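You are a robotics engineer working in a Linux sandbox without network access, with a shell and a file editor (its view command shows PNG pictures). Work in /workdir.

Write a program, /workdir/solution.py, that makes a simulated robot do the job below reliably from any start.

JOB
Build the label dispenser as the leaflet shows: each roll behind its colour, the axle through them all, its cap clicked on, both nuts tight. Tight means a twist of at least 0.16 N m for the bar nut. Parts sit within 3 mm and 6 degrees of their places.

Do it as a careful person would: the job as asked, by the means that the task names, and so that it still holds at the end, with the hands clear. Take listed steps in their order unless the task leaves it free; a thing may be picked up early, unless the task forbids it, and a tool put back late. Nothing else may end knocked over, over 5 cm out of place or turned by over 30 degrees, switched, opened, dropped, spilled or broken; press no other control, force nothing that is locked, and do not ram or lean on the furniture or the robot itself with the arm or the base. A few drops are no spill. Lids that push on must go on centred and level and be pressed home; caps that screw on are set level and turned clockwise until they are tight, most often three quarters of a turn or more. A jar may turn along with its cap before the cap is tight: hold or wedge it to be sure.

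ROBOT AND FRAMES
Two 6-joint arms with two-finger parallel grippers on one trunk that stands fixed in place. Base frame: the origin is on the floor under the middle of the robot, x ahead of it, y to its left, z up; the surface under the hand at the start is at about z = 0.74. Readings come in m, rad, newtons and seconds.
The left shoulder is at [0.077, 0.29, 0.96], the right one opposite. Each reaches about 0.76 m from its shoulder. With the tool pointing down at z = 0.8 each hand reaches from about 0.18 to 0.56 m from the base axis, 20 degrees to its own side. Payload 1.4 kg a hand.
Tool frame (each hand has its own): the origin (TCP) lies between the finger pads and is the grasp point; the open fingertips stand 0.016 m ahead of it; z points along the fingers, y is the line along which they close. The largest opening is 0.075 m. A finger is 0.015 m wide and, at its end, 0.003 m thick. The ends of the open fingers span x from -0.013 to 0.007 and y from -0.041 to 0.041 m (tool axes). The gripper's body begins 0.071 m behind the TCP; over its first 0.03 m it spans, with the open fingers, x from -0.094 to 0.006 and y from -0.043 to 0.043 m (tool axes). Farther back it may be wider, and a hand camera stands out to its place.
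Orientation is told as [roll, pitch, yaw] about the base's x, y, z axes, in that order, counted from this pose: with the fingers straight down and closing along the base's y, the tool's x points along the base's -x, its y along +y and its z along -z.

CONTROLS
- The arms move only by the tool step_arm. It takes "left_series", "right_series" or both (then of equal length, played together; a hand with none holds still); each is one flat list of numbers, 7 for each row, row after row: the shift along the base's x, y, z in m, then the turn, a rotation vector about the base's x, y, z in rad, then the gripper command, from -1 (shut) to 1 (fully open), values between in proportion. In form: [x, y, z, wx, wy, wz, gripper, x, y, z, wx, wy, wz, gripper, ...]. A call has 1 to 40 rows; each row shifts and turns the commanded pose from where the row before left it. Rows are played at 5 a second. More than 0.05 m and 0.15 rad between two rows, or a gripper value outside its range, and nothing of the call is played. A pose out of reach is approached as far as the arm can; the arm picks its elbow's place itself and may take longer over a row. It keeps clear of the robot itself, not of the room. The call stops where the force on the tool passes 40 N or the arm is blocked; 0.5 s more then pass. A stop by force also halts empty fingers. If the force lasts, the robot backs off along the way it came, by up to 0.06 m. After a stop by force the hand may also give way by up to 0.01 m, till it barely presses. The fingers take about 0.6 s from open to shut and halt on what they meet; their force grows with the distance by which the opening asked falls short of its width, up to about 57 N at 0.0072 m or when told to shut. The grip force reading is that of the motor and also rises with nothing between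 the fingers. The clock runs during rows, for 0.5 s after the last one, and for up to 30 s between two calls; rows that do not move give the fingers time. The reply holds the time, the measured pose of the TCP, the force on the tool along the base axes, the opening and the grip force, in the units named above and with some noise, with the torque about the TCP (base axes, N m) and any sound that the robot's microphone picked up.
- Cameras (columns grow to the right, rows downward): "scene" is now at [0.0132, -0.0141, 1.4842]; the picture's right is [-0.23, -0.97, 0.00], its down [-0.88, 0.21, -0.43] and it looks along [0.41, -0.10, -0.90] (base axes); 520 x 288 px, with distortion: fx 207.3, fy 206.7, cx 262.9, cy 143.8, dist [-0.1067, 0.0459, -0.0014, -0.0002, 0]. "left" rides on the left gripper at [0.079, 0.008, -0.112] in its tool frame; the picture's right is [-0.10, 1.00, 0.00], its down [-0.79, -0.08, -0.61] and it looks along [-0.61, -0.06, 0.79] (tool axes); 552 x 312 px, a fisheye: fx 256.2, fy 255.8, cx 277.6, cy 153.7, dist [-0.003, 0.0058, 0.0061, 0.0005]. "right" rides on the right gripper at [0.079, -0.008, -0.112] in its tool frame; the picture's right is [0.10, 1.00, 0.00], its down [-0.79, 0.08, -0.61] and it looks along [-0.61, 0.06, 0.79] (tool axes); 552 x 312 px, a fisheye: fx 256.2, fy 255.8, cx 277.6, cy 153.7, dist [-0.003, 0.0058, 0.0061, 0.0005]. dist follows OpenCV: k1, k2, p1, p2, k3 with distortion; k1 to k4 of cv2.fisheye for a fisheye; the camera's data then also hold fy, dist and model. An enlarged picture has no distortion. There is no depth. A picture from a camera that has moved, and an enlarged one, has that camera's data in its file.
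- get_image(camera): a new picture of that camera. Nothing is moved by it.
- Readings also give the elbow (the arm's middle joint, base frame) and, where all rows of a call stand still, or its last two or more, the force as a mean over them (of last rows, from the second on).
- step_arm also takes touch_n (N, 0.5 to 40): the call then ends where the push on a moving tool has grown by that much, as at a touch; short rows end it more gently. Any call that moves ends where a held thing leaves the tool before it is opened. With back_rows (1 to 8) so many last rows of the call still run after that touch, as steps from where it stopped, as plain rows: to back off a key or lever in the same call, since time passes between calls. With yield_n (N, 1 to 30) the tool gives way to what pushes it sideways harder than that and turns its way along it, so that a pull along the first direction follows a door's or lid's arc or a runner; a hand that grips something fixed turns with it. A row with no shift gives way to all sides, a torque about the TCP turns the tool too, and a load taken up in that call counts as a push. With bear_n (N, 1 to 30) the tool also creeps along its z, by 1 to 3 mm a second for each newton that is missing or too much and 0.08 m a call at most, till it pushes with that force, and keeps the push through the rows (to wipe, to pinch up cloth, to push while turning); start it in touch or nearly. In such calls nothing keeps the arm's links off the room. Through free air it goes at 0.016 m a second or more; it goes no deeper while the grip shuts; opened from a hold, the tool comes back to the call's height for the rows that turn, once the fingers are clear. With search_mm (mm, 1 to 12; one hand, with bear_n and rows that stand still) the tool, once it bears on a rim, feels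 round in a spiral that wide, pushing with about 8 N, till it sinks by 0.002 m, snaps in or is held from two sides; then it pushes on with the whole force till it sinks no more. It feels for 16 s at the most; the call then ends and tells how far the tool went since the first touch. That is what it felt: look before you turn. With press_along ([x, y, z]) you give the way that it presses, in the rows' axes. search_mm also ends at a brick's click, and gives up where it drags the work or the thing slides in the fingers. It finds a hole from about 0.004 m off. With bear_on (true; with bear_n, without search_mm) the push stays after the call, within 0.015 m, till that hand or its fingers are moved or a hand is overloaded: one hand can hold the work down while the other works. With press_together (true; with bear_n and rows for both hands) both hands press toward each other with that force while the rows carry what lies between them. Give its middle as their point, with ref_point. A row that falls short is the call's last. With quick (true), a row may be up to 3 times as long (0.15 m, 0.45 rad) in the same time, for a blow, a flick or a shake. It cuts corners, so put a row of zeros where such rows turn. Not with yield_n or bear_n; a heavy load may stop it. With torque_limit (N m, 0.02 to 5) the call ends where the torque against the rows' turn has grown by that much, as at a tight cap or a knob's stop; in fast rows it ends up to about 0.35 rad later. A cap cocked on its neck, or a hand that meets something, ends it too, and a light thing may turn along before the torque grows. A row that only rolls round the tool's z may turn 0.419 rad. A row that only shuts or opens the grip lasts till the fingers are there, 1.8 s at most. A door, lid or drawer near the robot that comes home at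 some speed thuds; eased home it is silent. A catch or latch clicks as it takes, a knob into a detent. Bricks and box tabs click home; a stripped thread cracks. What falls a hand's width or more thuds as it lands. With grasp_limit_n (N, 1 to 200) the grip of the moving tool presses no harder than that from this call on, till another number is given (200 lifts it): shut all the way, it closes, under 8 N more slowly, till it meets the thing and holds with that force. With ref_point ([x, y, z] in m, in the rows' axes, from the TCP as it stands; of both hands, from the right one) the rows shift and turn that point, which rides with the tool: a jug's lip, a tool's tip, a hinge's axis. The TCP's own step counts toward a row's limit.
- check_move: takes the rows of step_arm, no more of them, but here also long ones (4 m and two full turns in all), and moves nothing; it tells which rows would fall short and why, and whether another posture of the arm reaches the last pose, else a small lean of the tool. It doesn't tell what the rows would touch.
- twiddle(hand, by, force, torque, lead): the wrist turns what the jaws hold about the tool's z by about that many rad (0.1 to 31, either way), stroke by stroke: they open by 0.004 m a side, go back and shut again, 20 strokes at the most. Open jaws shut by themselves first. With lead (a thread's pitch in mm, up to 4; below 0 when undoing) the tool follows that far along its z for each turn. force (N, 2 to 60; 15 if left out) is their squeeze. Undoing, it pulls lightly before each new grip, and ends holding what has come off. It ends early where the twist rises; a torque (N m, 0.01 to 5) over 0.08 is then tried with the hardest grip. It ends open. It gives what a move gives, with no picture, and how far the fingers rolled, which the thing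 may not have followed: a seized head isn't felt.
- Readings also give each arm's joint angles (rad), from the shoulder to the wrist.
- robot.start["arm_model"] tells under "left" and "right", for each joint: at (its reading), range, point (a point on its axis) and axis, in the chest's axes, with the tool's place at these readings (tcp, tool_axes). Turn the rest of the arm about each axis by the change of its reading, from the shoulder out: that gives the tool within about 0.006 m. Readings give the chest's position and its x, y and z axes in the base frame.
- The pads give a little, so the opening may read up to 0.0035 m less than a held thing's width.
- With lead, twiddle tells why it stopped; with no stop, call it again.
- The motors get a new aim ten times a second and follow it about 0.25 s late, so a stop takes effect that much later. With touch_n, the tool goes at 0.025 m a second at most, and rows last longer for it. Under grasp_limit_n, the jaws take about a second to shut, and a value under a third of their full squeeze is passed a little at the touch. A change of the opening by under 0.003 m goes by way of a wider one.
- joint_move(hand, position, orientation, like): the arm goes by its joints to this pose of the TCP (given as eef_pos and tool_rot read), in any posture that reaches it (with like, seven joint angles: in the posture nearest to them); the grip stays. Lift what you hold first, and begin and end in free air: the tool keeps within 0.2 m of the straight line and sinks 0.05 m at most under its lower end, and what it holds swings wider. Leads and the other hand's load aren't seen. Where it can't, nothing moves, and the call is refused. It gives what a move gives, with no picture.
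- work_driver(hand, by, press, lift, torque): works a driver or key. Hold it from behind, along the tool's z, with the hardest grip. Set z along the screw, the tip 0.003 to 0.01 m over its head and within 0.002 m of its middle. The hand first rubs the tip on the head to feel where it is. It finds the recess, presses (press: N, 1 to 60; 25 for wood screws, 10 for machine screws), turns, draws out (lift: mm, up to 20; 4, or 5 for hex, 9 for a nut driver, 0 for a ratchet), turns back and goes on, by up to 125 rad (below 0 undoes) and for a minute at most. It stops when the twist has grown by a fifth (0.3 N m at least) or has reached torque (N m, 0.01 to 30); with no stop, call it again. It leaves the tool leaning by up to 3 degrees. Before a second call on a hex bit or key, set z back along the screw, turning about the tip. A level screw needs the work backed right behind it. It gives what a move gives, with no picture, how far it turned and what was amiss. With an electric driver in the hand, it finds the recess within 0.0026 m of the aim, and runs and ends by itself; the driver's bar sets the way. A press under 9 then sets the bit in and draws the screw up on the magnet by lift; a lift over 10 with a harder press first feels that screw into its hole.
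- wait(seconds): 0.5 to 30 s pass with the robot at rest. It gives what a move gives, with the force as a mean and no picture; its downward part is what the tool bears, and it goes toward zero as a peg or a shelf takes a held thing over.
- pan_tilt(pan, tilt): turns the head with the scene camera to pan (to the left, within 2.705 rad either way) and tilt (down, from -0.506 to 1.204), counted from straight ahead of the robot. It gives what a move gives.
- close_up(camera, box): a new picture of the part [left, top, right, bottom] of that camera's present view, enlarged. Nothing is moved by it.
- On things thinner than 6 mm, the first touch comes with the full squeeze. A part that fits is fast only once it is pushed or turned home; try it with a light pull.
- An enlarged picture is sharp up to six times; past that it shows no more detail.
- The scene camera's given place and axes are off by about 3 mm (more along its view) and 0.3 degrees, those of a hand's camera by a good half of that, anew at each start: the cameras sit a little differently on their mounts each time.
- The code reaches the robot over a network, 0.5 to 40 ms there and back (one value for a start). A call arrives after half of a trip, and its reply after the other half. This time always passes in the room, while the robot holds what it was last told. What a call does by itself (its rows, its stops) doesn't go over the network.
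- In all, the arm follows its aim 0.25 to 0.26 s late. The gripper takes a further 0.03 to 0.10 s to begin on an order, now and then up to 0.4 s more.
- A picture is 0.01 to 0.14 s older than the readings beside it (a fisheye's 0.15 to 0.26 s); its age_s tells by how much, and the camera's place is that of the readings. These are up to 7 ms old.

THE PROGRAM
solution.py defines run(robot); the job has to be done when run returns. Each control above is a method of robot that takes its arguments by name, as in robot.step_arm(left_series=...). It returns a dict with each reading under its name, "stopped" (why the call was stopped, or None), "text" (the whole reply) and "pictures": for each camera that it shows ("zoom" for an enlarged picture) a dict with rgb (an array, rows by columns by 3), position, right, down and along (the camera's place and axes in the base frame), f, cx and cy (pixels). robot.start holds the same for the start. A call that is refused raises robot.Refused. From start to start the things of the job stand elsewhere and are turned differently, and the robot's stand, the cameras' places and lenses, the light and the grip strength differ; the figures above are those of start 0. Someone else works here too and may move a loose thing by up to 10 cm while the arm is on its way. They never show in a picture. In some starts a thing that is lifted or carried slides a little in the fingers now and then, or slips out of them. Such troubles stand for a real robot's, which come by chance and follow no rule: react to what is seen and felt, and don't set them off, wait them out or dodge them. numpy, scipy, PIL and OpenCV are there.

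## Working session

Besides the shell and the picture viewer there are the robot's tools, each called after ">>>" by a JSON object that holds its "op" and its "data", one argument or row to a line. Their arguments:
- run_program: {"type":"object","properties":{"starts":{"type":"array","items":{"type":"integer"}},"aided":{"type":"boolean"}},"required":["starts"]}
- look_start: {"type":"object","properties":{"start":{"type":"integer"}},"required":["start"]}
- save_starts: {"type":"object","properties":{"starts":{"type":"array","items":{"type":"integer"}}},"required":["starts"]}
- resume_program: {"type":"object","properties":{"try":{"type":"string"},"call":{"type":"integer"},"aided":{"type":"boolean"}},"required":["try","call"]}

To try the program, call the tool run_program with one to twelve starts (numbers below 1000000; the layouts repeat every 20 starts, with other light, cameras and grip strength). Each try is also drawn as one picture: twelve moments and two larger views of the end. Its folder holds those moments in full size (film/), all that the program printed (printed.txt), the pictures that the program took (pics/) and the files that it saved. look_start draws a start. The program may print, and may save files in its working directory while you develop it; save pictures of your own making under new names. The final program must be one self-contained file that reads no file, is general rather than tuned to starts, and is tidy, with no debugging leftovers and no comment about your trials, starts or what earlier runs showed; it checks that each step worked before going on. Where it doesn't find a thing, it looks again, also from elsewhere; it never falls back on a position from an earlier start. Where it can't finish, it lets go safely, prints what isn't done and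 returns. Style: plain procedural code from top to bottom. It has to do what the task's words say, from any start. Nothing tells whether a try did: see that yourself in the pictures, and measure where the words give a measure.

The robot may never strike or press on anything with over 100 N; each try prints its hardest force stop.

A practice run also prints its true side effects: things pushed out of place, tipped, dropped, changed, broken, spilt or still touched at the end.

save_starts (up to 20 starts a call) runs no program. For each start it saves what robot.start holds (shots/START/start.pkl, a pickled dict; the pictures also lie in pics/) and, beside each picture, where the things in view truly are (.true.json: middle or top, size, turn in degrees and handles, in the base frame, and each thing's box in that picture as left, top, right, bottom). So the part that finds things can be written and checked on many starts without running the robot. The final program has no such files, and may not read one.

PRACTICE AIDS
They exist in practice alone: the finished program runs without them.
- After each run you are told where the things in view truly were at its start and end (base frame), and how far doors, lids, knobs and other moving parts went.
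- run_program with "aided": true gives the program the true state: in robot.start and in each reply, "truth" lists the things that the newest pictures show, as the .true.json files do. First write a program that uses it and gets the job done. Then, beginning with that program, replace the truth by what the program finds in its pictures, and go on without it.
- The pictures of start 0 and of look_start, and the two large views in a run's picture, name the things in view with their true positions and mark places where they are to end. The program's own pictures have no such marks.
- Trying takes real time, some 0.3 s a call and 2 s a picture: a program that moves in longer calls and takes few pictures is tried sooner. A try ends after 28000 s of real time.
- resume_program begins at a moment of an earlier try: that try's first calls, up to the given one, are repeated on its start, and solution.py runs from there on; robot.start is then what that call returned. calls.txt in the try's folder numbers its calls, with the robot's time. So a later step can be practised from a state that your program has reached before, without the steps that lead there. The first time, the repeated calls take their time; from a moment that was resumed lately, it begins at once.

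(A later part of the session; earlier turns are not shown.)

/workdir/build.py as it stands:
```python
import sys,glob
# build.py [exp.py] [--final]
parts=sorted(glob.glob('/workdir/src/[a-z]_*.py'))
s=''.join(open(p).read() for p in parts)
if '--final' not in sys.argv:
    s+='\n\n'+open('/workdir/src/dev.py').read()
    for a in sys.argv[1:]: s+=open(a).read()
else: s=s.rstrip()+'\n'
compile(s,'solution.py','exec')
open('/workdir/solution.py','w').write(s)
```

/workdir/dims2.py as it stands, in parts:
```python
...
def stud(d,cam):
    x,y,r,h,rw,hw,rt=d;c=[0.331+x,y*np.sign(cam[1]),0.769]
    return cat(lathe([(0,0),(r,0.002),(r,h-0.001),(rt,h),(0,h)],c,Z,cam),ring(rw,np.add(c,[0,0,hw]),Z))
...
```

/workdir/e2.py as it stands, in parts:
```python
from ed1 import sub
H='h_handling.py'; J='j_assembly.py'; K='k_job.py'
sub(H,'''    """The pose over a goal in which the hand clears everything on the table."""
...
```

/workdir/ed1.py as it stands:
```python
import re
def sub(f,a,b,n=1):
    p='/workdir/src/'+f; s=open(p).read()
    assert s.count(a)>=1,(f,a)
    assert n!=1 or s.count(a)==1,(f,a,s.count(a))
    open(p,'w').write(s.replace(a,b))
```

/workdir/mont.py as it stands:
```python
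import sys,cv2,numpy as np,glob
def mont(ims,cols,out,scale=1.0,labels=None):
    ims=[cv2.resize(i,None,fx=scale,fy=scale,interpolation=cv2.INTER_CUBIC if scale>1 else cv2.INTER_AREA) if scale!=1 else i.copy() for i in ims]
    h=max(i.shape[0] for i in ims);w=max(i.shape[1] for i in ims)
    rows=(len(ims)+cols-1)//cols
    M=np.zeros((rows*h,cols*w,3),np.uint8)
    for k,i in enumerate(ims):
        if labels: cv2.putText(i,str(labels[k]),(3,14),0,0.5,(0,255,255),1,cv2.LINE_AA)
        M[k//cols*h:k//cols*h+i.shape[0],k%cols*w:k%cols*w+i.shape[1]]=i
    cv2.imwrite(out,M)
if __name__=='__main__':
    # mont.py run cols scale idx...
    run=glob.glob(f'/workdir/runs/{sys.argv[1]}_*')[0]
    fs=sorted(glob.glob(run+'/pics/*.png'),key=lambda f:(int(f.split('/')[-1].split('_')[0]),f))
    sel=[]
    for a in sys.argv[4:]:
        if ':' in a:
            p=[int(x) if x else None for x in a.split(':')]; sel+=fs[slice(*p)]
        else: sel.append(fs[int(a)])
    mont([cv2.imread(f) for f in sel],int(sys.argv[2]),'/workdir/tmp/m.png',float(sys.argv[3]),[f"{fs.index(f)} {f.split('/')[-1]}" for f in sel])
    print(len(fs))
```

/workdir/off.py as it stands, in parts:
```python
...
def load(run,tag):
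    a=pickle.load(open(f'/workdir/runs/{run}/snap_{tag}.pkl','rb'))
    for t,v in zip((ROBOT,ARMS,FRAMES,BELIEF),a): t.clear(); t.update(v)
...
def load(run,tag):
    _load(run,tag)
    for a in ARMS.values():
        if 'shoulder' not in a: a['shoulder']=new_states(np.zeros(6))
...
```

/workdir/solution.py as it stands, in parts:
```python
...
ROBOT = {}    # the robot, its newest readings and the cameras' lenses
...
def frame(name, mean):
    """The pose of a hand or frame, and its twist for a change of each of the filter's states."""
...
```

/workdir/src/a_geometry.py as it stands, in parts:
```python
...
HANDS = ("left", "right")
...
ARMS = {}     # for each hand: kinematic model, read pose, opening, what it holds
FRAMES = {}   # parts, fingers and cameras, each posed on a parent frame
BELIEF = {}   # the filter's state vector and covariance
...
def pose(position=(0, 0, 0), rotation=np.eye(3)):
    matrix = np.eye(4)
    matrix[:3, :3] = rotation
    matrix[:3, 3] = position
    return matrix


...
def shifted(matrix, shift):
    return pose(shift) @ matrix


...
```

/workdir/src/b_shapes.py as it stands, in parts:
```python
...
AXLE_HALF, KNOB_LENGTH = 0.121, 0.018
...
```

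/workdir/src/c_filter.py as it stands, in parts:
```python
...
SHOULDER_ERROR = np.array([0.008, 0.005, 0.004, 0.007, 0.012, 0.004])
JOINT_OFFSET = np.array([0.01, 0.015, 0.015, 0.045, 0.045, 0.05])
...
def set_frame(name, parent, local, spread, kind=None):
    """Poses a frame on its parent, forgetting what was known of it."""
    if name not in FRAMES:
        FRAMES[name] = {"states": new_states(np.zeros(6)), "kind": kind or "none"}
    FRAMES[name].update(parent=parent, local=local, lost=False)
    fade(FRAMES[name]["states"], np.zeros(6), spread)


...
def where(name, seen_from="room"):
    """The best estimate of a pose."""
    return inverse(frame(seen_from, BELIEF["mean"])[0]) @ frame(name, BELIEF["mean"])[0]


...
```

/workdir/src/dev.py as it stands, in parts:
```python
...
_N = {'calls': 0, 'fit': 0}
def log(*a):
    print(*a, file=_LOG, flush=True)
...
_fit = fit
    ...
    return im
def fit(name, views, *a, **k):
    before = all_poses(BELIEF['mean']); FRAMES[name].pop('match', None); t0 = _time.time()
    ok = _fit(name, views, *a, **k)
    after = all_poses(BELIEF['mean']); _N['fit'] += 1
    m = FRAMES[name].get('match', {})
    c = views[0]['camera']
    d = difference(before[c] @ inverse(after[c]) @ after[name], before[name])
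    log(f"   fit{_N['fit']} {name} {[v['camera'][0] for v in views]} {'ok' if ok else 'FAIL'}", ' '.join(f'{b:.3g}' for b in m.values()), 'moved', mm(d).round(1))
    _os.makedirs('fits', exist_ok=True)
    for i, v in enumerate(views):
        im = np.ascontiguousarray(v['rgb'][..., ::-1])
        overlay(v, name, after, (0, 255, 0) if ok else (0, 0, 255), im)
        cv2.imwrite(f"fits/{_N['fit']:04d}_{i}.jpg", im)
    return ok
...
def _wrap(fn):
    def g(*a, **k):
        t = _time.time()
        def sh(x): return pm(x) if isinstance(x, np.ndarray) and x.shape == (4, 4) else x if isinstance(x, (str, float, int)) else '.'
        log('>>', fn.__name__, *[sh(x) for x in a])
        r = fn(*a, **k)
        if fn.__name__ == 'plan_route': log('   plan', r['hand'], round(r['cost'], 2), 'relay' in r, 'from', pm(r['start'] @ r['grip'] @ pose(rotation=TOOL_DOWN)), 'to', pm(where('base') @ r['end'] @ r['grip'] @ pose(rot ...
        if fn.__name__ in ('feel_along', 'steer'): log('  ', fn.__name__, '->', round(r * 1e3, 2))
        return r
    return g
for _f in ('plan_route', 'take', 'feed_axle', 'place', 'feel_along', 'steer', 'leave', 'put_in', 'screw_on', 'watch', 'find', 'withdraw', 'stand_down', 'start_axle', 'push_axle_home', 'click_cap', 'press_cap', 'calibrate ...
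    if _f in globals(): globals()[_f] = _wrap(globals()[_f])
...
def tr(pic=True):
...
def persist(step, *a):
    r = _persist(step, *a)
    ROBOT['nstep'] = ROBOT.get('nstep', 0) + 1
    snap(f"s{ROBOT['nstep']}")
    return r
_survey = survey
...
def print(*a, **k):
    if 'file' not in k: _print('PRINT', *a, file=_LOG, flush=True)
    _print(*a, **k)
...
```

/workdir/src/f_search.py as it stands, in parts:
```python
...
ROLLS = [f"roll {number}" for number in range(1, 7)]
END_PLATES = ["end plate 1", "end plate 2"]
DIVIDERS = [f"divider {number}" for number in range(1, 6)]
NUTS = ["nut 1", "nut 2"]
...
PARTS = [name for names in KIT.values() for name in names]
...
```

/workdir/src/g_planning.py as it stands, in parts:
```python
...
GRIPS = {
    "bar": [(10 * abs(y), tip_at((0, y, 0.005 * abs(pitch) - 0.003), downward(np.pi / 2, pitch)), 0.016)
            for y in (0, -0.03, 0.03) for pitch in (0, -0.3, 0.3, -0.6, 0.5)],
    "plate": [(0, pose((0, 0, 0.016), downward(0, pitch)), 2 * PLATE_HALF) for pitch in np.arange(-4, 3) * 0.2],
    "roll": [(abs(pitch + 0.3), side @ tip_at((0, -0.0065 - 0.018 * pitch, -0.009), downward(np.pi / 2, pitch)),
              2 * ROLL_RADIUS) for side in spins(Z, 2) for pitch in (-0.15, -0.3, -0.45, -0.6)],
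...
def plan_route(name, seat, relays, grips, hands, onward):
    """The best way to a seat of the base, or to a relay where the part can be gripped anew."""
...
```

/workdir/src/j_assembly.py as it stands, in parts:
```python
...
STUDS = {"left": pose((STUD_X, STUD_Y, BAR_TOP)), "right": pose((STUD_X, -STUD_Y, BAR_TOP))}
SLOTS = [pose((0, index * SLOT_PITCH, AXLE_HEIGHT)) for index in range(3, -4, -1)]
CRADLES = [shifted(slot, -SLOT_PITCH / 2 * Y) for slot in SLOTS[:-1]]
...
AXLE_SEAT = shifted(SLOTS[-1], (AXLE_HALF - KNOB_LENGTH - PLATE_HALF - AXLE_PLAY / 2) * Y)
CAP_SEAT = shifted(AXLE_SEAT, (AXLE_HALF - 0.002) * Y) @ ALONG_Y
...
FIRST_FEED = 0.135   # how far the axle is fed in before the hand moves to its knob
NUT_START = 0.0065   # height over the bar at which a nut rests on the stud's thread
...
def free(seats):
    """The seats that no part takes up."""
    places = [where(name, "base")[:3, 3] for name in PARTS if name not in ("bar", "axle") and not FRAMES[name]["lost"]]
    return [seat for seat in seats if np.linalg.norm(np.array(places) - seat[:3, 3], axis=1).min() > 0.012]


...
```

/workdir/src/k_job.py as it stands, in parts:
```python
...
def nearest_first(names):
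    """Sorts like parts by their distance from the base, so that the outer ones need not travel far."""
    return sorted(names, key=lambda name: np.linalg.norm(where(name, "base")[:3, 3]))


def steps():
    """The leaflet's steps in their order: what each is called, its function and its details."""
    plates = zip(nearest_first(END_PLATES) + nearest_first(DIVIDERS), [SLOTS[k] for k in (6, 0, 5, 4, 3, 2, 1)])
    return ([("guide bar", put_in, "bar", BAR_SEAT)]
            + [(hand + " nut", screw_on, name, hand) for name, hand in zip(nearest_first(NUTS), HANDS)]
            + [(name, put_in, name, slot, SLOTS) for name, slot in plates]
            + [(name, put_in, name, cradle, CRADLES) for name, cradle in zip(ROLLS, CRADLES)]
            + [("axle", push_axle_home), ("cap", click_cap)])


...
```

View /workdir/tmp/m.png

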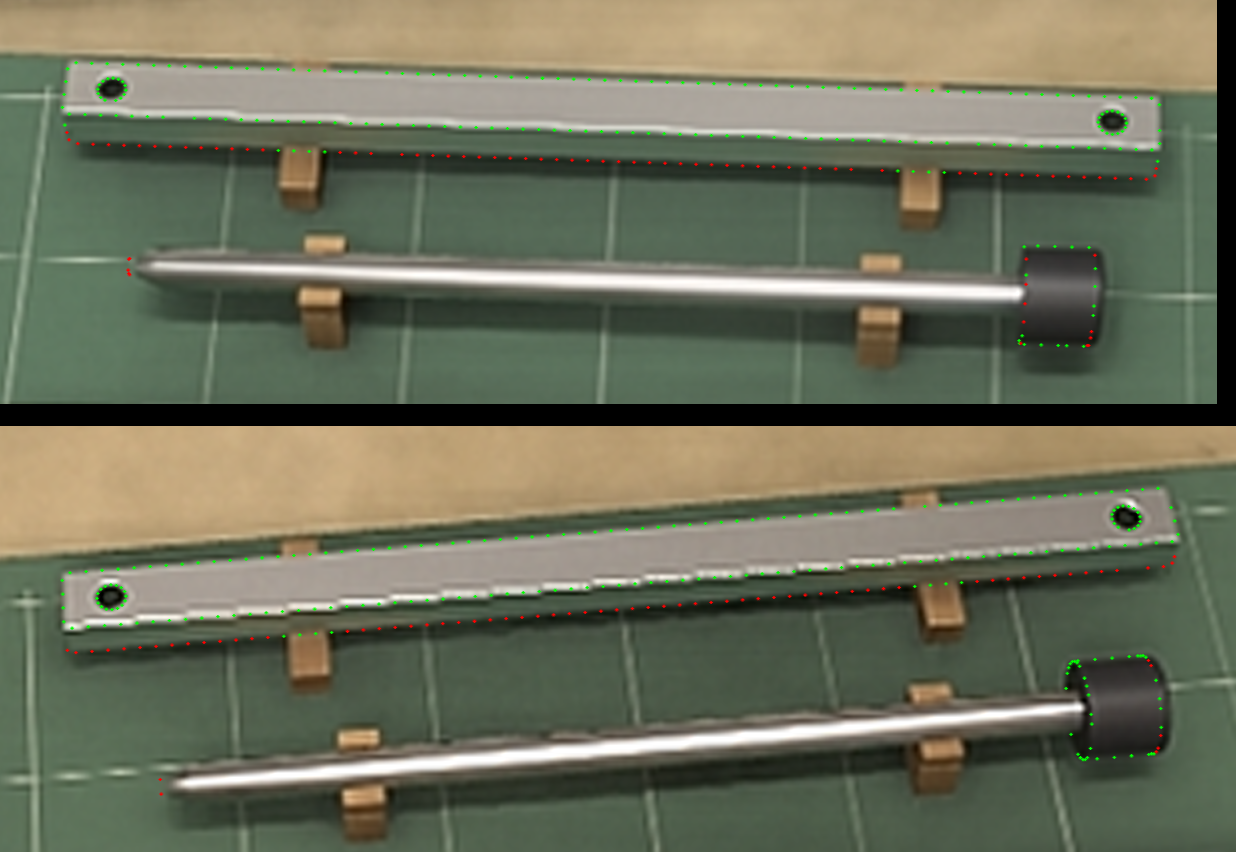

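```bash
cd /workdir && cat > t26.py <<'E'
# planning sweep: t26.py seed0 seed1 kinds
exec(open('off.py').read())
LAY={(0.332,-0.1),(0.332,-0.05),(0.332,0),(0.332,-0.15),(0.382,-0.05),(0.382,-0.1),(0.382,-0.15),(0.382,0),(0.432,-0.1),(0.432,-0.05),(0.432,0),(0.432,0.05)}
kinds=sys.argv[3].split(',')
if len(sys.argv)>4: exec(sys.argv[4])
for seed in range(int(sys.argv[1]),int(sys.argv[2])):
  for W in sorted(LAY):
    rng=np.random.default_rng([seed,int(W[0]*1e3),int(W[1]*1e3)+500])
    load('022_start35','s0')
    rel={n:where(n,'base') for n in PARTS}
    for a in ARMS.values():
        BELIEF['mean'][a['offset']]=rng.normal(size=6)*JOINT_OFFSET; BELIEF['mean'][a['shoulder']]=rng.normal(size=6)*SHOULDER_ERROR
    set_frame('base','room',pose((*W,0.771)),np.zeros(6))
    for grp in (ROLLS,END_PLATES+DIVIDERS):
        ps=[rel[n] for n in grp]
        for n,k in zip(grp,rng.permutation(len(grp))): rel[n]=ps[k]
    rel['cap'][:2,3]=rng.uniform(0.08,0.12),rng.uniform(0.15,0.28)
    for n in NUTS:
        while True:
            p=np.array([rng.uniform(0.08,0.22),rng.uniform(0.27,0.46)])
            if min(np.linalg.norm(p-rel[m][:2,3]) for m in ('cap',NUTS[0]) if m!=n)>0.06 and np.hypot(p[0]+W[0]-0.077,p[1]+W[1]-0.29)<0.56: break
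        rel[n][:2,3]=p
    for n in PARTS: set_frame(n,'base',rel[n],np.zeros(6))
    out=[];t0=time.time()
    for st in steps():
        fn=st[1].__name__
        if fn=='put_in': name,seat=st[2:4]; relays=st[4] if len(st)>4 else (); kw=(GRIPS[FRAMES[name]['kind']],HANDS,0.0)
        elif fn=='screw_on':
            name,hand=st[2:]; stud=STUDS[hand]; seat=shifted(stud,NUT_START*Z); relays=[shifted(stud,(y-stud[1,3])*Y) for y in (0,0.04,-0.04,0.08,-0.08)]; kw=(GRIPS['nut'][:1],[hand],0.0)
        elif fn=='push_axle_home': name='axle'; seat=shifted(SLOTS[-1],-(AXLE_HALF+0.008)*Y); relays=(); kw=(GRIPS['axle'],['right'],FIRST_FEED)
        else: name='cap'; seat=CAP_SEAT; relays=(); kw=(GRIPS['cap'],['left'],0.0)
        if FRAMES[name]['kind'] in kinds or 'all' in kinds:
            s=name[0]+name[-1]+':'
            try:
                for _ in range(3):
                    p=plan_route(name,seat,free(relays),*kw)
                    s+=f"{p['hand'][0]}{p['cost']:.1f}"
                    if 'relay' not in p: break
                    set_frame(name,'base',p['end'],np.zeros(6)); s+='>'
                else: s+='LOOP!!'
            except Trouble: s+='FAIL!!(%.0f,%.0f)'%tuple(where(name,'base')[:2,3]*1e3)
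            out.append(s)
        set_frame(name,'base',AXLE_SEAT if name=='axle' else seat,np.zeros(6))
    print(seed,W,' '.join(out),f'{time.time()-t0:.0f}s',flush=True)
E
export OMP_NUM_THREADS=1; (python t26.py 0 1 all > tmp/a.txt 2>&1 &  python t26.py 1 3 roll > tmp/b.txt 2>&1; wait; cat tmp/a.txt tmp/b.txt)
```

```text
0 (0.332, -0.15) br:r0.3 n2:l0.4 n1:l0.7>r0.0 e2:r0.3 e1:l0.4 d5:r0.1 d2:r0.4 d4:r0.8 d1:l0.9 d3:l0.4 r1:r1.3>r0.5 r2:r1.3>r0.5 r3:r1.4 r4:r1.2 r5:r1.6 r6:r1.3 ae:r0.6 cp:l2.2 23s
0 (0.332, -0.1) br:r0.4 n1:l1.2 n2:l0.2>r0.0 e2:r1.1 e1:l0.1 d1:r0.4 d4:l0.8 d5:l0.4 d3:l0.4 d2:l0.1 r1:r1.5 r2:r1.2 r3:r0.5 r4:FAIL!!(-50,-374) r5:FAIL!!(65,-375) r6:r0.5 ae:r0.3 cp:l2.2 14s
0 (0.332, -0.05) br:r0.4 n2:l1.1 n1:l0.2>r0.0 e2:l1.9 e1:l0.1 d4:l0.8 d3:l0.5 d2:l0.5 d5:l0.3 d1:l0.1 r1:r0.5 r2:r1.1 r3:r1.6 r4:r0.5 r5:r0.9 r6:FAIL!!(-50,-374) ae:r0.3 cp:l2.2 10s
0 (0.332, 0) br:l0.5 n2:l0.2 n1:l0.6>r0.2 e2:l0.4 e1:l0.0 d4:l0.3 d1:l0.1 d5:l0.1 d3:l0.1 d2:l0.1 r1:r0.5 r2:r0.5 r3:r0.6 r4:r0.8 r5:r1.6 r6:r1.3 ae:r0.4 cp:l1.8 9s
0 (0.382, -0.15) br:r0.4 n2:l0.8 n1:l0.7>r0.1 e2:r0.8 e1:l0.4 d3:r0.3 d4:r0.4 d1:r1.4 d5:l1.0 d2:l0.7 r1:r1.1>r0.5 r2:r1.4 r3:r1.1>r0.5 r4:r1.1 r5:r1.4 r6:r1.1 ae:r0.6 cp:l2.3 21s
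0 (0.382, -0.1) br:r0.4 n2:l1.6 n1:l0.7>r0.0 e1:r0.6 e2:l0.4 d1:r1.4 d3:l2.2 d5:l1.5 d2:l0.9 d4:l0.6 r1:r0.5 r2:FAIL!!(65,-375) r3:r0.5 r4:r1.1 r5:r1.3 r6:FAIL!!(-50,-374) ae:r0.4 cp:l2.4 15s
0 (0.382, -0.05) br:r0.6 n2:l0.6 n1:l0.2>r0.2 e1:l1.8 e2:l0.1 d2:l1.0 d3:l0.6 d5:l0.4 d4:l0.4 d1:l0.3 r1:r1.6 r2:r0.5 r3:r0.7 r4:r0.8 r5:r1.4 r6:r0.5 ae:r0.4 cp:l2.3 9s
0 (0.382, 0) br:r0.9 n2:l1.5 n1:l0.2>r0.2 e2:l1.4 e1:l0.1 d3:l0.8 d1:l0.4 d4:l0.4 d2:l0.4 d5:l0.2 r1:r0.6 r2:r0.5 r3:r0.5 r4:r1.3 r5:r1.0 r6:r0.5 ae:r0.5 cp:l2.2 9s
0 (0.432, -0.1) br:r1.3 n2:l0.7>l1.3 n1:l0.6>r0.5 e2:r1.4 e1:l0.4 d3:r0.8 d4:l2.0 d1:l1.4 d5:l0.9 d2:l0.7 r1:r1.4 r2:r1.5 r3:r1.4>r0.6 r4:r0.7 r5:r0.8 r6:r1.5 ae:r0.9 cp:l2.9 17s
0 (0.432, -0.05) br:r1.7 n1:l1.5 n2:l0.6>r0.3 e2:l0.4>r0.8 e1:l0.4 d3:r1.7 d4:l1.4 d2:l0.8 d5:l0.5 d1:l0.4 r1:r0.9 r2:r1.0 r3:r0.6 r4:r1.3 r5:r1.6 r6:r0.5 ae:r1.2 cp:l2.4 10s
0 (0.432, 0) br:l1.1 n1:l1.1 n2:l0.2>r1.3 e2:l0.8 e1:l0.1 d4:l0.4 d5:l0.4 d2:l0.1 d3:l0.1 d1:l0.1 r1:r1.7 r2:r0.6 r3:r0.6 r4:r1.5 r5:r0.8 r6:r0.7 ae:r1.5 cp:l1.8 11s
0 (0.432, 0.05) br:l1.1 n1:l0.6>l0.6 n2:l0.6>r0.8 e2:l0.6 e1:l0.1 d1:l0.4 d2:l0.4 d3:l0.3 d4:l0.2 d5:l0.1 r1:r1.1>l0.5 r2:l0.9 r3:r0.6 r4:r1.0 r5:r0.6 r6:r0.6 ae:r2.3 cp:l1.8 20s
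1 (0.332, -0.15) r1:r1.4>r0.5 r2:r1.2 r3:r1.4>r0.5 r4:r1.4>r0.5 r5:r1.4 r6:r1.4 20s
1 (0.332, -0.1) r1:r1.4 r2:FAIL!!(-49,-295) r3:r0.9 r4:FAIL!!(-50,-374) r5:r0.7 r6:FAIL!!(65,-375) 14s
1 (0.332, -0.05) r1:r1.9 r2:r0.5 r3:r1.1 r4:r0.8 r5:r0.5 r6:r1.5 4s
1 (0.332, 0) r1:r0.5 r2:r0.6 r3:r1.3 r4:r1.5 r5:r0.7 r6:r0.5 4s
1 (0.382, -0.15) r1:r1.2>r0.5 r2:r1.2>r0.5 r3:r1.3 r4:r1.2>r0.5 r5:r1.5 r6:r1.0 21s
1 (0.382, -0.1) r1:r1.6 r2:r1.3>r0.5 r3:r0.8 r4:r1.4 r5:r1.0 r6:r1.3 10s
1 (0.382, -0.05) r1:r0.8 r2:r0.5 r3:r1.0 r4:r0.5 r5:r1.5 r6:FAIL!!(-50,-374) 5s
1 (0.382, 0) r1:r1.1 r2:r0.6 r3:r0.5 r4:r1.2 r5:r0.5 r6:r0.5 4s
1 (0.432, -0.1) r1:r1.6 r2:r0.7 r3:FAIL!!(65,-375) r4:r1.2 r5:FAIL!!(-50,-374) r6:r0.8 11s
1 (0.432, -0.05) r1:FAIL!!(-50,-374) r2:r1.2 r3:r0.6 r4:r1.7 r5:r1.1 r6:r0.6 12s
1 (0.432, 0) r1:r1.2 r2:r1.2 r3:r1.3 r4:r0.6 r5:r0.6 r6:r0.6 4s
1 (0.432, 0.05) r1:r1.0>l0.5 r2:r1.0 r3:r0.6 r4:r0.6 r5:r0.5 r6:r0.5 7s
2 (0.332, -0.15) r1:r1.5 r2:r0.9>r0.5 r3:r0.9>r0.5 r4:r0.9>r0.5 r5:r1.3 r6:r0.9 19s
2 (0.332, -0.1) r1:FAIL!!(-49,-295) r2:r0.9 r3:FAIL!!(-50,-374) r4:r1.1 r5:FAIL!!(65,-375) r6:FAIL!!(65,-295) 17s
2 (0.332, -0.05) r1:r1.2 r2:r0.6 r3:FAIL!!(-50,-374) r4:r1.4 r5:FAIL!!(65,-375) r6:r0.6 10s
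2 (0.332, 0) r1:r1.4 r2:r0.5 r3:r0.5 r4:r0.9 r5:r1.7 r6:r0.7 4s
2 (0.382, -0.15) r1:r1.1>r0.5 r2:r1.3 r3:r1.1>r0.5 r4:r1.1>r0.5 r5:r1.0 r6:r1.1 20s
2 (0.382, -0.1) r1:FAIL!!(65,-375) r2:FAIL!!(-50,-374) r3:r0.6 r4:r1.4 r5:r0.5 r6:r1.2 16s
2 (0.382, -0.05) r1:r0.6 r2:r1.5 r3:r0.9 r4:FAIL!!(-50,-374) r5:r0.6 r6:r1.1 7s
2 (0.382, 0) r1:r0.6 r2:r1.1 r3:r0.5 r4:r1.4 r5:r0.5 r6:r0.5 4s
2 (0.432, -0.1) r1:r1.2 r2:r0.7 r3:r1.5>r0.5 r4:r1.5>r0.5 r5:r0.7 r6:r1.4 14s
2 (0.432, -0.05) r1:FAIL!!(-50,-374) r2:r0.6 r3:r1.0 r4:r1.5 r5:r0.6 r6:r1.0 12s
2 (0.432, 0) r1:r0.8 r2:r1.4 r3:r0.6 r4:r0.5 r5:r0.6 r6:r1.0 4s
2 (0.432, 0.05) r1:l0.9 r2:r1.2 r3:r0.6 r4:r0.7 r5:r0.6 r6:r0.8 4s
```

```bash
cd /workdir && for s in 20 26 28 35; do echo == $s; awk '/>> put_in bar/{f=1} /SNAP s1 /{f=0} f' runs/022_start$s/log.txt | grep -E 'plan |gap 0.01|fit.* bar|at \[|sits' | sed -E 's/ p \[.*gap/ gap/; s/ +/ /g' | awk '/gap/{if(g++>0)next} {print}' | head -16 | cut -c1-170; done; grep -n "   plan" runs/022_*/log.txt | grep -v "0.  " | head -0
```

```text
== 20
 sits bar False [190.37 -0.2 -16.1 -0.02 -0.33 -0.07]
 plan right 0.35 False from [ 467.29 -101.34 777.85 -4.78 -4.73 89.7 ] to [ 278.25 -100.69 794.02 -0. -0. 89.86] 1.5
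 fit148 bar ['r'] ok 1 131 0.975 moved [-2.2 1.8 0.5 0.2 0.1 0.1]
 fit149 bar ['r'] ok 0.977 133 0.603 moved [ 0.2 -0.4 -0.6 -0.1 0.1 -0. ]
 fit150 bar ['r'] ok 0.847 98 0.522 moved [ 0.1 -0.2 0.4 0.2 -0.1 0. ]
#30 t=67.1 step_arm right n=2 d=[0. 0. 0. 0. 0. 0.] {'grasp_limit_n': 200} gap 0.0155 
 fit153 bar ['r', 'l'] ok 0.827 220 1.11 moved [ 0.8 -1.9 0.1 0.4 -0.1 0. ]
 at [ 0.73 -1.96 75.54 -0.1 -0.11 0.44]
 fit155 bar ['r'] ok 0.833 60 0.837 moved [-0. 0.4 -0.1 0.2 0. 0. ]
 at [ 0.71 0.23 29.7 0.46 -0.06 -0.01]
 fit157 bar ['r'] ok 0.787 61 0.74 moved [ 0. 0.4 -0. 0.1 0. 0. ]
 at [-0.25 -0.11 23.74 0.28 0.15 -0.41]
 fit159 bar ['r'] ok 0.79 62 0.896 moved [ 0. 0.2 -0. 0.1 0. 0. ]
 at [-0.22 0.55 -0.98 0.3 0. -0.55]
 fit161 bar ['r'] ok 0.903 124 1.43 moved [-1.2 0.2 -0.7 0.3 -0.3 0.2]
 sits bar True [-0.22 0.11 -1.11 0.53 -0.37 -0.25]
== 26
 sits bar False [190.42 -0.43 -15.38 0.03 -0.19 -0.15]
 plan right 0.59 False from [ 567.08 -100.35 778.7 4.43 -22.64 90.75] to [ 379.37 -100.69 794.36 13.53 -13.47 89.5 ] 1.7
 fit140 bar ['r'] ok 1 120 0.654 moved [-1.5 0.3 0.4 -0.3 0.2 -0.1]
 fit141 bar ['r'] ok 0.992 132 0.919 moved [-0.2 1.4 -0.8 -0. -0.1 0.2]
 fit142 bar ['r'] ok 0.757 136 1.59 moved [ 0.7 0.6 1.9 -0.1 -0.3 0.3]
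#40 t=69.9 step_arm right n=2 d=[0. 0. 0. 0. 0. 0.] {'grasp_limit_n': 200} gap 0.0154 
 fit145 bar ['r', 'l'] ok 0.86 286 2.07 moved [-0.8 1.7 0.4 0.3 -1.5 -0.2]
 at [-0.51 2.62 74.09 -0.34 -1.91 -0.06]
 fit147 bar ['r'] ok 0.967 90 0.559 moved [-0. 0. 0. -0. -0. -0.]
 at [-0.02 -1.24 31.09 0.3 -0.34 -0.35]
 fit149 bar ['r'] ok 0.956 90 0.34 moved [ 0. -0. 0.1 -0. 0.1 0. ]
 at [-0.56 -0.87 22.73 -0.01 0.72 -0.19]
 fit151 bar ['r'] ok 0.967 90 0.309 moved [-0. 0. 0. -0. 0. -0.]
 at [-0.62 0.46 22.82 -0.01 0.24 0.11]
 fit153 bar ['r'] ok 0.91 78 0.199 moved [-0. 0. -0. 0. 0. -0.]
 at [-0.17 1.63 -0.1 0.17 -0.06 0.25]
== 28
 sits bar False [189.56 -0.44 -14.73 0.02 -0.38 -0.11]
 plan right 0.4 False from [ 517.64 -144.22 772.56 -9.25 -9.36 90.14] to [ 330.67 -145.74 787.55 0. -0. 90.6 ] 1.5
 fit139 bar ['r'] ok 1 131 1.8 moved [-0. 1.7 -2.8 0.1 -1. 0.3]
 fit140 bar ['r'] ok 0.812 133 2.08 moved [ 0.9 2.3 -2. 0.4 -0.4 0. ]
 fit141 bar ['r'] ok 0.924 132 1.18 moved [-0.2 1.5 -0.5 0.1 -0.1 0.1]
 fit142 bar ['r'] ok 0.762 126 2.37 moved [ 2.1 1.1 -1.7 0.4 0. -0. ]
 fit143 bar ['r'] ok 0.805 118 1.41 moved [ 0.7 -0.7 0.1 0. -0.1 -0.2]
#40 t=69.9 step_arm right n=2 d=[0. 0. 0. 0. 0. 0.] {'grasp_limit_n': 200} gap 0.0156 
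 fit146 bar ['r', 'l'] ok 0.83 212 5.11 moved [-1.3 -3.1 5.2 0.3 -0.4 -0.2]
 at [-1.36 -4.05 78.28 0.53 -1.26 -0.26]
 fit148 bar ['r'] FAIL 0.534 58 0.843 moved [ 0. 0. 0. -0. -0. -0.]
 fit149 bar ['r', 'l'] ok 0.805 195 1.96 moved [-0. 2.1 2.7 -0.5 -0.3 0. ]
 at [-0.67 5.02 32.4 -0.29 -0.46 0.1 ]
 fit151 bar ['r'] FAIL 0.404 57 0.901 moved [ 0. 0. 0. 0. -0. 0.]
 fit152 bar ['r', 'l'] ok 0.687 198 1.47 moved [-0.1 2.9 -2.1 1.7 -0.3 -0. ]
 at [-2.02 5.03 21.22 1.64 -0.28 -0.42]
== 35
 sits bar False [189.87 0.34 -15.64 0.04 -0.15 -0.04]
 plan left 0.59 False from [562.72 58.47 771.98 -4.37 -22.54 -90.62] to [375.54 57.8 787.89 -13.48 -13.5 -89.16] 1.6
 fit135 bar ['l'] ok 1 122 1.4 moved [ 4. -1.4 1.8 0.1 -0.7 0.2]
 fit136 bar ['l'] ok 0.901 131 1.23 moved [-2. 1.3 -1.6 0.1 0.4 0.1]
 fit137 bar ['l'] ok 0.839 137 1.42 moved [-1.3 0.8 -0.8 -0.2 0.3 0. ]
 fit138 bar ['l'] ok 0.739 142 0.857 moved [ 0.4 -0.7 0.4 -0. -0.1 -0.1]
 fit139 bar ['l'] ok 0.853 136 1.47 moved [-1.1 1.1 -0.7 0.1 0.3 0.1]
#37 t=71.8 step_arm left n=2 d=[0. 0. 0. 0. 0. 0.] {'grasp_limit_n': 200} gap 0.0153 
 fit142 bar ['l', 'r'] ok 0.855 297 2.12 moved [ 1.4 0.6 0.3 -0.3 0.6 -0.6]
 at [ 2.47 5.79 71.72 0.73 1.08 -0.29]
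 fit144 bar ['l'] ok 0.848 92 0.814 moved [-0. -0.1 -0.2 -0.1 -0.1 0. ]
 at [-0.72 -0.48 29.29 -0.53 -0.28 0.07]
 fit146 bar ['l'] ok 0.87 92 0.617 moved [-0. -0.1 -0.1 -0. -0. 0. ]
 at [-1.28 -0.44 23.27 -0.31 0.08 0.05]
 fit148 bar ['l'] ok 0.868 91 0.699 moved [-0. -0. -0. -0. -0. 0.]
 at [ 1.01 -0.94 24.37 0.04 -0.32 0.06]
```

```bash
cd /workdir && cat > e3.py <<'E'
from ed1 import sub
K='k_job.py'
sub(K,'''    return ([("guide bar"''','''    stands = [where(name, "base") for name in ROLLS if not FRAMES[name]["lost"]]
    return ([("guide bar"''')
sub(K,'''[(name, put_in, name, cradle, CRADLES) for name, cradle in zip(ROLLS, CRADLES)]''','''[(name, put_in, name, CRADLES[ROLLS.index(name)], stands + CRADLES) for name in nearest_first(ROLLS)]''')
sub(K,'''"""Sorts like parts by their distance from the base, so that the outer ones need not travel far."""''','''"""Sorts like parts by their distance from the base."""''')
E
python e3.py; export OMP_NUM_THREADS=1; (python t26.py 0 2 roll > tmp/a.txt 2>&1 &  python t26.py 2 4 roll > tmp/b.txt 2>&1; wait; cat tmp/a.txt tmp/b.txt)
```

```text
0 (0.332, -0.15) r3:r1.4 r4:r1.2 r5:r1.6 r2:r0.5>r1.2 r6:r1.3 r1:r0.5>r1.2 16s
0 (0.332, -0.1) r6:r0.5 r3:r0.5 r1:r1.5 r2:r1.2 r4:r0.5>r0.5 r5:r0.5>r0.5 11s
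0 (0.332, -0.05) r4:r0.5 r1:r0.5 r2:r1.1 r5:r0.9 r6:r0.7>r0.5 r3:r1.6 5s
0 (0.332, 0) r1:r0.5 r2:r0.5 r4:r0.8 r3:r0.6 r5:r1.6 r6:r1.3 4s
0 (0.382, -0.15) r2:r1.4 r4:r1.1 r6:r1.1 r5:r1.4 r1:r0.5>r1.1 r3:r0.5>r1.1 16s
0 (0.382, -0.1) r3:r0.5 r1:r0.5 r5:r1.3 r4:r1.1 r6:r0.5>r0.5 r2:r0.5>r0.5 7s
0 (0.382, -0.05) r6:r0.5 r2:r0.5 r4:r0.8 r3:r0.7 r1:r1.6 r5:r1.4 4s
0 (0.382, 0) r1:r0.6 r6:r0.5 r3:r0.5 r2:r0.5 r4:r1.3 r5:r1.0 4s
0 (0.432, -0.1) r4:r0.7 r5:r0.8 r2:r1.5 r1:r1.4 r3:r0.5>r0.8 r6:r1.5 8s
0 (0.432, -0.05) r6:r0.5 r3:r0.6 r2:r1.0 r1:r0.9 r5:r1.6 r4:r1.3 4s
0 (0.432, 0) r3:r0.6 r2:r0.6 r5:r0.8 r6:r0.7 r4:r1.5 r1:r1.7 4s
0 (0.432, 0.05) r2:l0.9 r5:r0.6 r6:r0.6 r3:r0.6 r1:r1.1>l0.5 r4:r1.0 12s
1 (0.332, -0.15) r5:r1.4 r2:r1.2 r6:r1.4 r4:r0.5>r1.2 r1:r0.5>r1.2 r3:r0.5>r1.2 21s
1 (0.332, -0.1) r3:r0.9 r5:r0.7 r2:r0.5>r0.9 r1:r1.4 r4:r0.5>r0.9 r6:r0.5>r0.9 13s
1 (0.332, -0.05) r2:r0.5 r5:r0.5 r3:r1.1 r4:r0.8 r1:r1.9 r6:r1.5 4s
1 (0.332, 0) r1:r0.5 r6:r0.5 r5:r0.7 r2:r0.6 r4:r1.5 r3:r1.3 4s
1 (0.382, -0.15) r3:r1.3 r6:r1.0 r1:r0.5>r1.0 r5:r1.5 r4:r0.5>r1.0 r2:r0.5>r1.0 16s
1 (0.382, -0.1) r5:r1.0 r3:r0.8 r1:r1.6 r4:r1.4 r6:r1.3 r2:r0.5>r0.8 7s
1 (0.382, -0.05) r4:r0.5 r2:r0.5 r3:r1.0 r1:r0.8 r6:r0.5>r0.8 r5:r1.5 6s
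1 (0.382, 0) r6:r0.5 r5:r0.5 r3:r0.5 r2:r0.6 r4:r1.2 r1:r1.1 4s
1 (0.432, -0.1) r2:r0.7 r6:r0.8 r1:r1.6 r4:r1.2 r5:r0.5>r0.6 r3:r0.6>r0.6 10s
1 (0.432, -0.05) r3:r0.6 r6:r0.6 r2:r1.2 r5:r1.1 r1:r0.5>r0.6 r4:r1.7 8s
1 (0.432, 0) r1:r1.2 r5:r0.6 r4:r0.6 r6:r0.6 r3:r1.3 r2:r1.2 5s
1 (0.432, 0.05) r4:r0.6 r5:r0.5 r6:r0.5 r3:r0.6 r2:r1.0 r1:r0.5>l0.6 8s
2 (0.332, -0.15) r1:r1.5 r6:r0.9 r5:r1.3 r3:r0.5>r1.3 r4:r0.5>r1.3 r2:r0.5>r1.3 21s
2 (0.332, -0.1) r4:r1.1 r2:r0.9 r1:r0.5>r0.9 r6:r0.5>r0.9 r3:r0.5>r0.9 r5:r0.5>r0.9 12s
2 (0.332, -0.05) r2:r0.6 r6:r0.6 r4:r1.4 r1:r1.2 r3:r0.5>r0.6 r5:r0.5>r0.6 10s
2 (0.332, 0) r2:r0.5 r3:r0.5 r4:r0.9 r6:r0.7 r5:r1.7 r1:r1.4 4s
2 (0.382, -0.15) r2:r1.3 r5:r1.0 r4:r0.5>r1.0 r6:r1.1 r1:r0.5>r1.0 r3:r0.5>r1.0 23s
2 (0.382, -0.1) r3:r0.6 r5:r0.5 r4:r1.4 r6:r1.2 r2:r0.5>r0.6 r1:r0.5>r0.6 8s
2 (0.382, -0.05) r1:r0.6 r5:r0.6 r6:r1.1 r3:r0.9 r4:r0.5>r0.5 r2:r1.5 5s
2 (0.382, 0) r5:r0.5 r6:r0.5 r1:r0.6 r3:r0.5 r4:r1.4 r2:r1.1 4s
2 (0.432, -0.1) r5:r0.7 r2:r0.7 r6:r1.4 r1:r1.2 r3:r0.6>r0.7 r4:r0.7>r0.7 11s
2 (0.432, -0.05) r2:r0.6 r5:r0.6 r3:r1.0 r6:r1.0 r1:r0.5>r0.6 r4:r1.5 6s
2 (0.432, 0) r4:r0.5 r3:r0.6 r1:r0.8 r5:r0.6 r2:r1.4 r6:r1.0 4s
2 (0.432, 0.05) r1:l0.9 r3:r0.6 r5:r0.6 r4:r0.7 r6:r0.8 r2:r1.2 4s
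3 (0.332, -0.15) r4:r1.1 r2:r0.8 r5:r1.9 r1:r1.5 r3:r0.5>r0.8 r6:r1.6 7s
3 (0.332, -0.1) r6:r0.8 r2:r0.7 r1:r1.6 r4:r1.3 r3:r0.5>r0.7 r5:r0.5>r0.7 9s
3 (0.332, -0.05) r5:r0.5 r1:r0.5 r3:r1.2 r6:r0.9 r2:r0.6>r0.5 r4:r0.6>r0.5 7s
3 (0.332, 0) r1:r0.6 r4:r0.5 r3:r0.7 r5:r0.6 r6:r1.5 r2:r1.3 4s
3 (0.382, -0.15) r3:r1.3 r2:r1.0 r5:r1.5 r4:r0.5>r1.0 r1:r0.5>r1.0 r6:r1.2 18s
3 (0.382, -0.1) r6:r0.9 r2:r0.7 r3:r1.6 r4:r1.3 r5:r0.5>r0.7 r1:r0.5>r0.7 8s
3 (0.382, -0.05) r5:r0.7 r1:r0.7 r4:r1.4 r6:r1.3 r2:r0.7>r0.7 r3:r0.7>r0.7 9s
3 (0.382, 0) r4:r0.5 r1:r0.6 r2:r0.6 r5:r0.5 r3:r1.2 r6:r1.0 4s
3 (0.432, -0.1) r6:r0.8 r1:r0.8 r3:r1.5 r4:r1.3 r2:r0.6>r0.8 r5:r0.6>r0.8 9s
3 (0.432, -0.05) r6:r0.6 r2:r0.6 r1:r1.0 r4:r0.9 r3:r1.7 r5:r1.5 4s
3 (0.432, 0) r5:r0.6 r6:r0.6 r2:r0.6 r4:r0.7 r1:r1.9 r3:r1.2 5s
3 (0.432, 0.05) r4:r0.6 r3:r0.6 r1:r1.5 r5:r0.6 r2:r1.2 r6:r0.9 4s
```

```bash
cd /workdir && cat > e4.py <<'E'
from ed1 import sub
sub('dev.py','''    ok = _fit(name, views, *a, **k)
''','''    big = views[0]['size'].max() > 1000
    if not big: dump(name, views, a)
    ok = _fit(name, views, *a, **k)
''')
sub('dev.py','''    _os.makedirs('fits', exist_ok=True)
    for i, v in enumerate(views):''','''    for i, v in enumerate(views if ok or not big else []):
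        if big and _N.get('big') == (name, round(ok, 1)): continue
        _N['big'] = name, round(ok, 1)''')
sub('dev.py','''def fit(name, views, *a, **k):''','''_os.makedirs('fits', exist_ok=True); _os.makedirs('dump', exist_ok=True)
def dump(name, views, a):
    for v in views:
        if 'id' not in v:
            v['id'] = _N['view'] = _N.get('view', 0) + 1
            cv2.imwrite(f"dump/v{v['id']}.png", v['rgb'][..., ::-1], [cv2.IMWRITE_PNG_COMPRESSION, 1])
    used = np.flatnonzero(sum(np.abs(frame(n, BELIEF['mean'])[1]).sum(0) for n in [name, 'base'] + [v['camera'] for v in views]))
    _pickle.dump((name, a, [{k: v[k] for k in ('id', 'f', 'centre', 'camera')} for v in views], ARMS, FRAMES, BELIEF['mean'], used, BELIEF['cov'][np.ix_(used, used)]), open(f"dump/f{_N['fit'] + 1}.pkl", 'wb'))
def fit(name, views, *a, **k):''')
sub('dev.py','''        if fn.__name__ in ('feel_along', 'steer'): log('  ', fn.__name__, '->', round(r * 1e3, 2))''','''        if fn.__name__ in ('feel_along', 'steer', 'press_cap'): log('  ', fn.__name__, '->', round(r * 1e3, 2) if fn.__name__ == 'steer' else r)''')
sub('dev.py',''''calibrate', 'survey'):''',''''calibrate', 'survey', 'put_back'):''')
sub('dev.py','''    ROBOT['nstep'] = ROBOT.get('nstep', 0) + 1
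''','''    ROBOT['nstep'] = ROBOT.get('nstep', 0) + 1
    if ROBOT['nstep'] in (10, 16, 17, 18): tr()
''')
E
python e4.py && python build.py && python - <<'E'
import ast,sys,builtins,symtable
src=open('/workdir/solution.py').read()
t=symtable.symtable(src,'s','exec')
g={s.get_name() for s in t.get_symbols() if s.is_assigned() or s.is_imported() or s.is_namespace()}
def walk(x):
    for s in x.get_symbols():
        if s.is_global() and s.is_referenced() and s.get_name() not in g and not hasattr(builtins,s.get_name()): print('UNDEF',s.get_name(),x.get_name())
    for c in x.get_children(): walk(c)
walk(t)
E
cat > lint.py <<'E'
import builtins,symtable,re
src=open('/workdir/solution.py').read()
t=symtable.symtable(src,'s','exec')
g={s.get_name() for s in t.get_symbols() if s.is_assigned() or s.is_imported() or s.is_namespace()}
def walk(x):
    for s in x.get_symbols():
        if s.is_global() and s.is_referenced() and s.get_name() not in g and not hasattr(builtins,s.get_name()): print('UNDEF',s.get_name(),x.get_name())
    for c in x.get_children(): walk(c)
walk(t)
main=src.split('# ---- development hooks')[0]
for n in g:
    if len(re.findall(r'\b'+n+r'\b',main))==1 and n!='run': print('UNUSED',n)
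for i,l in enumerate(main.split('\n')):
    if len(l)>120: print('LONG',i+1,len(l))
E
python lint.py
```

```text
UNUSED pm
```

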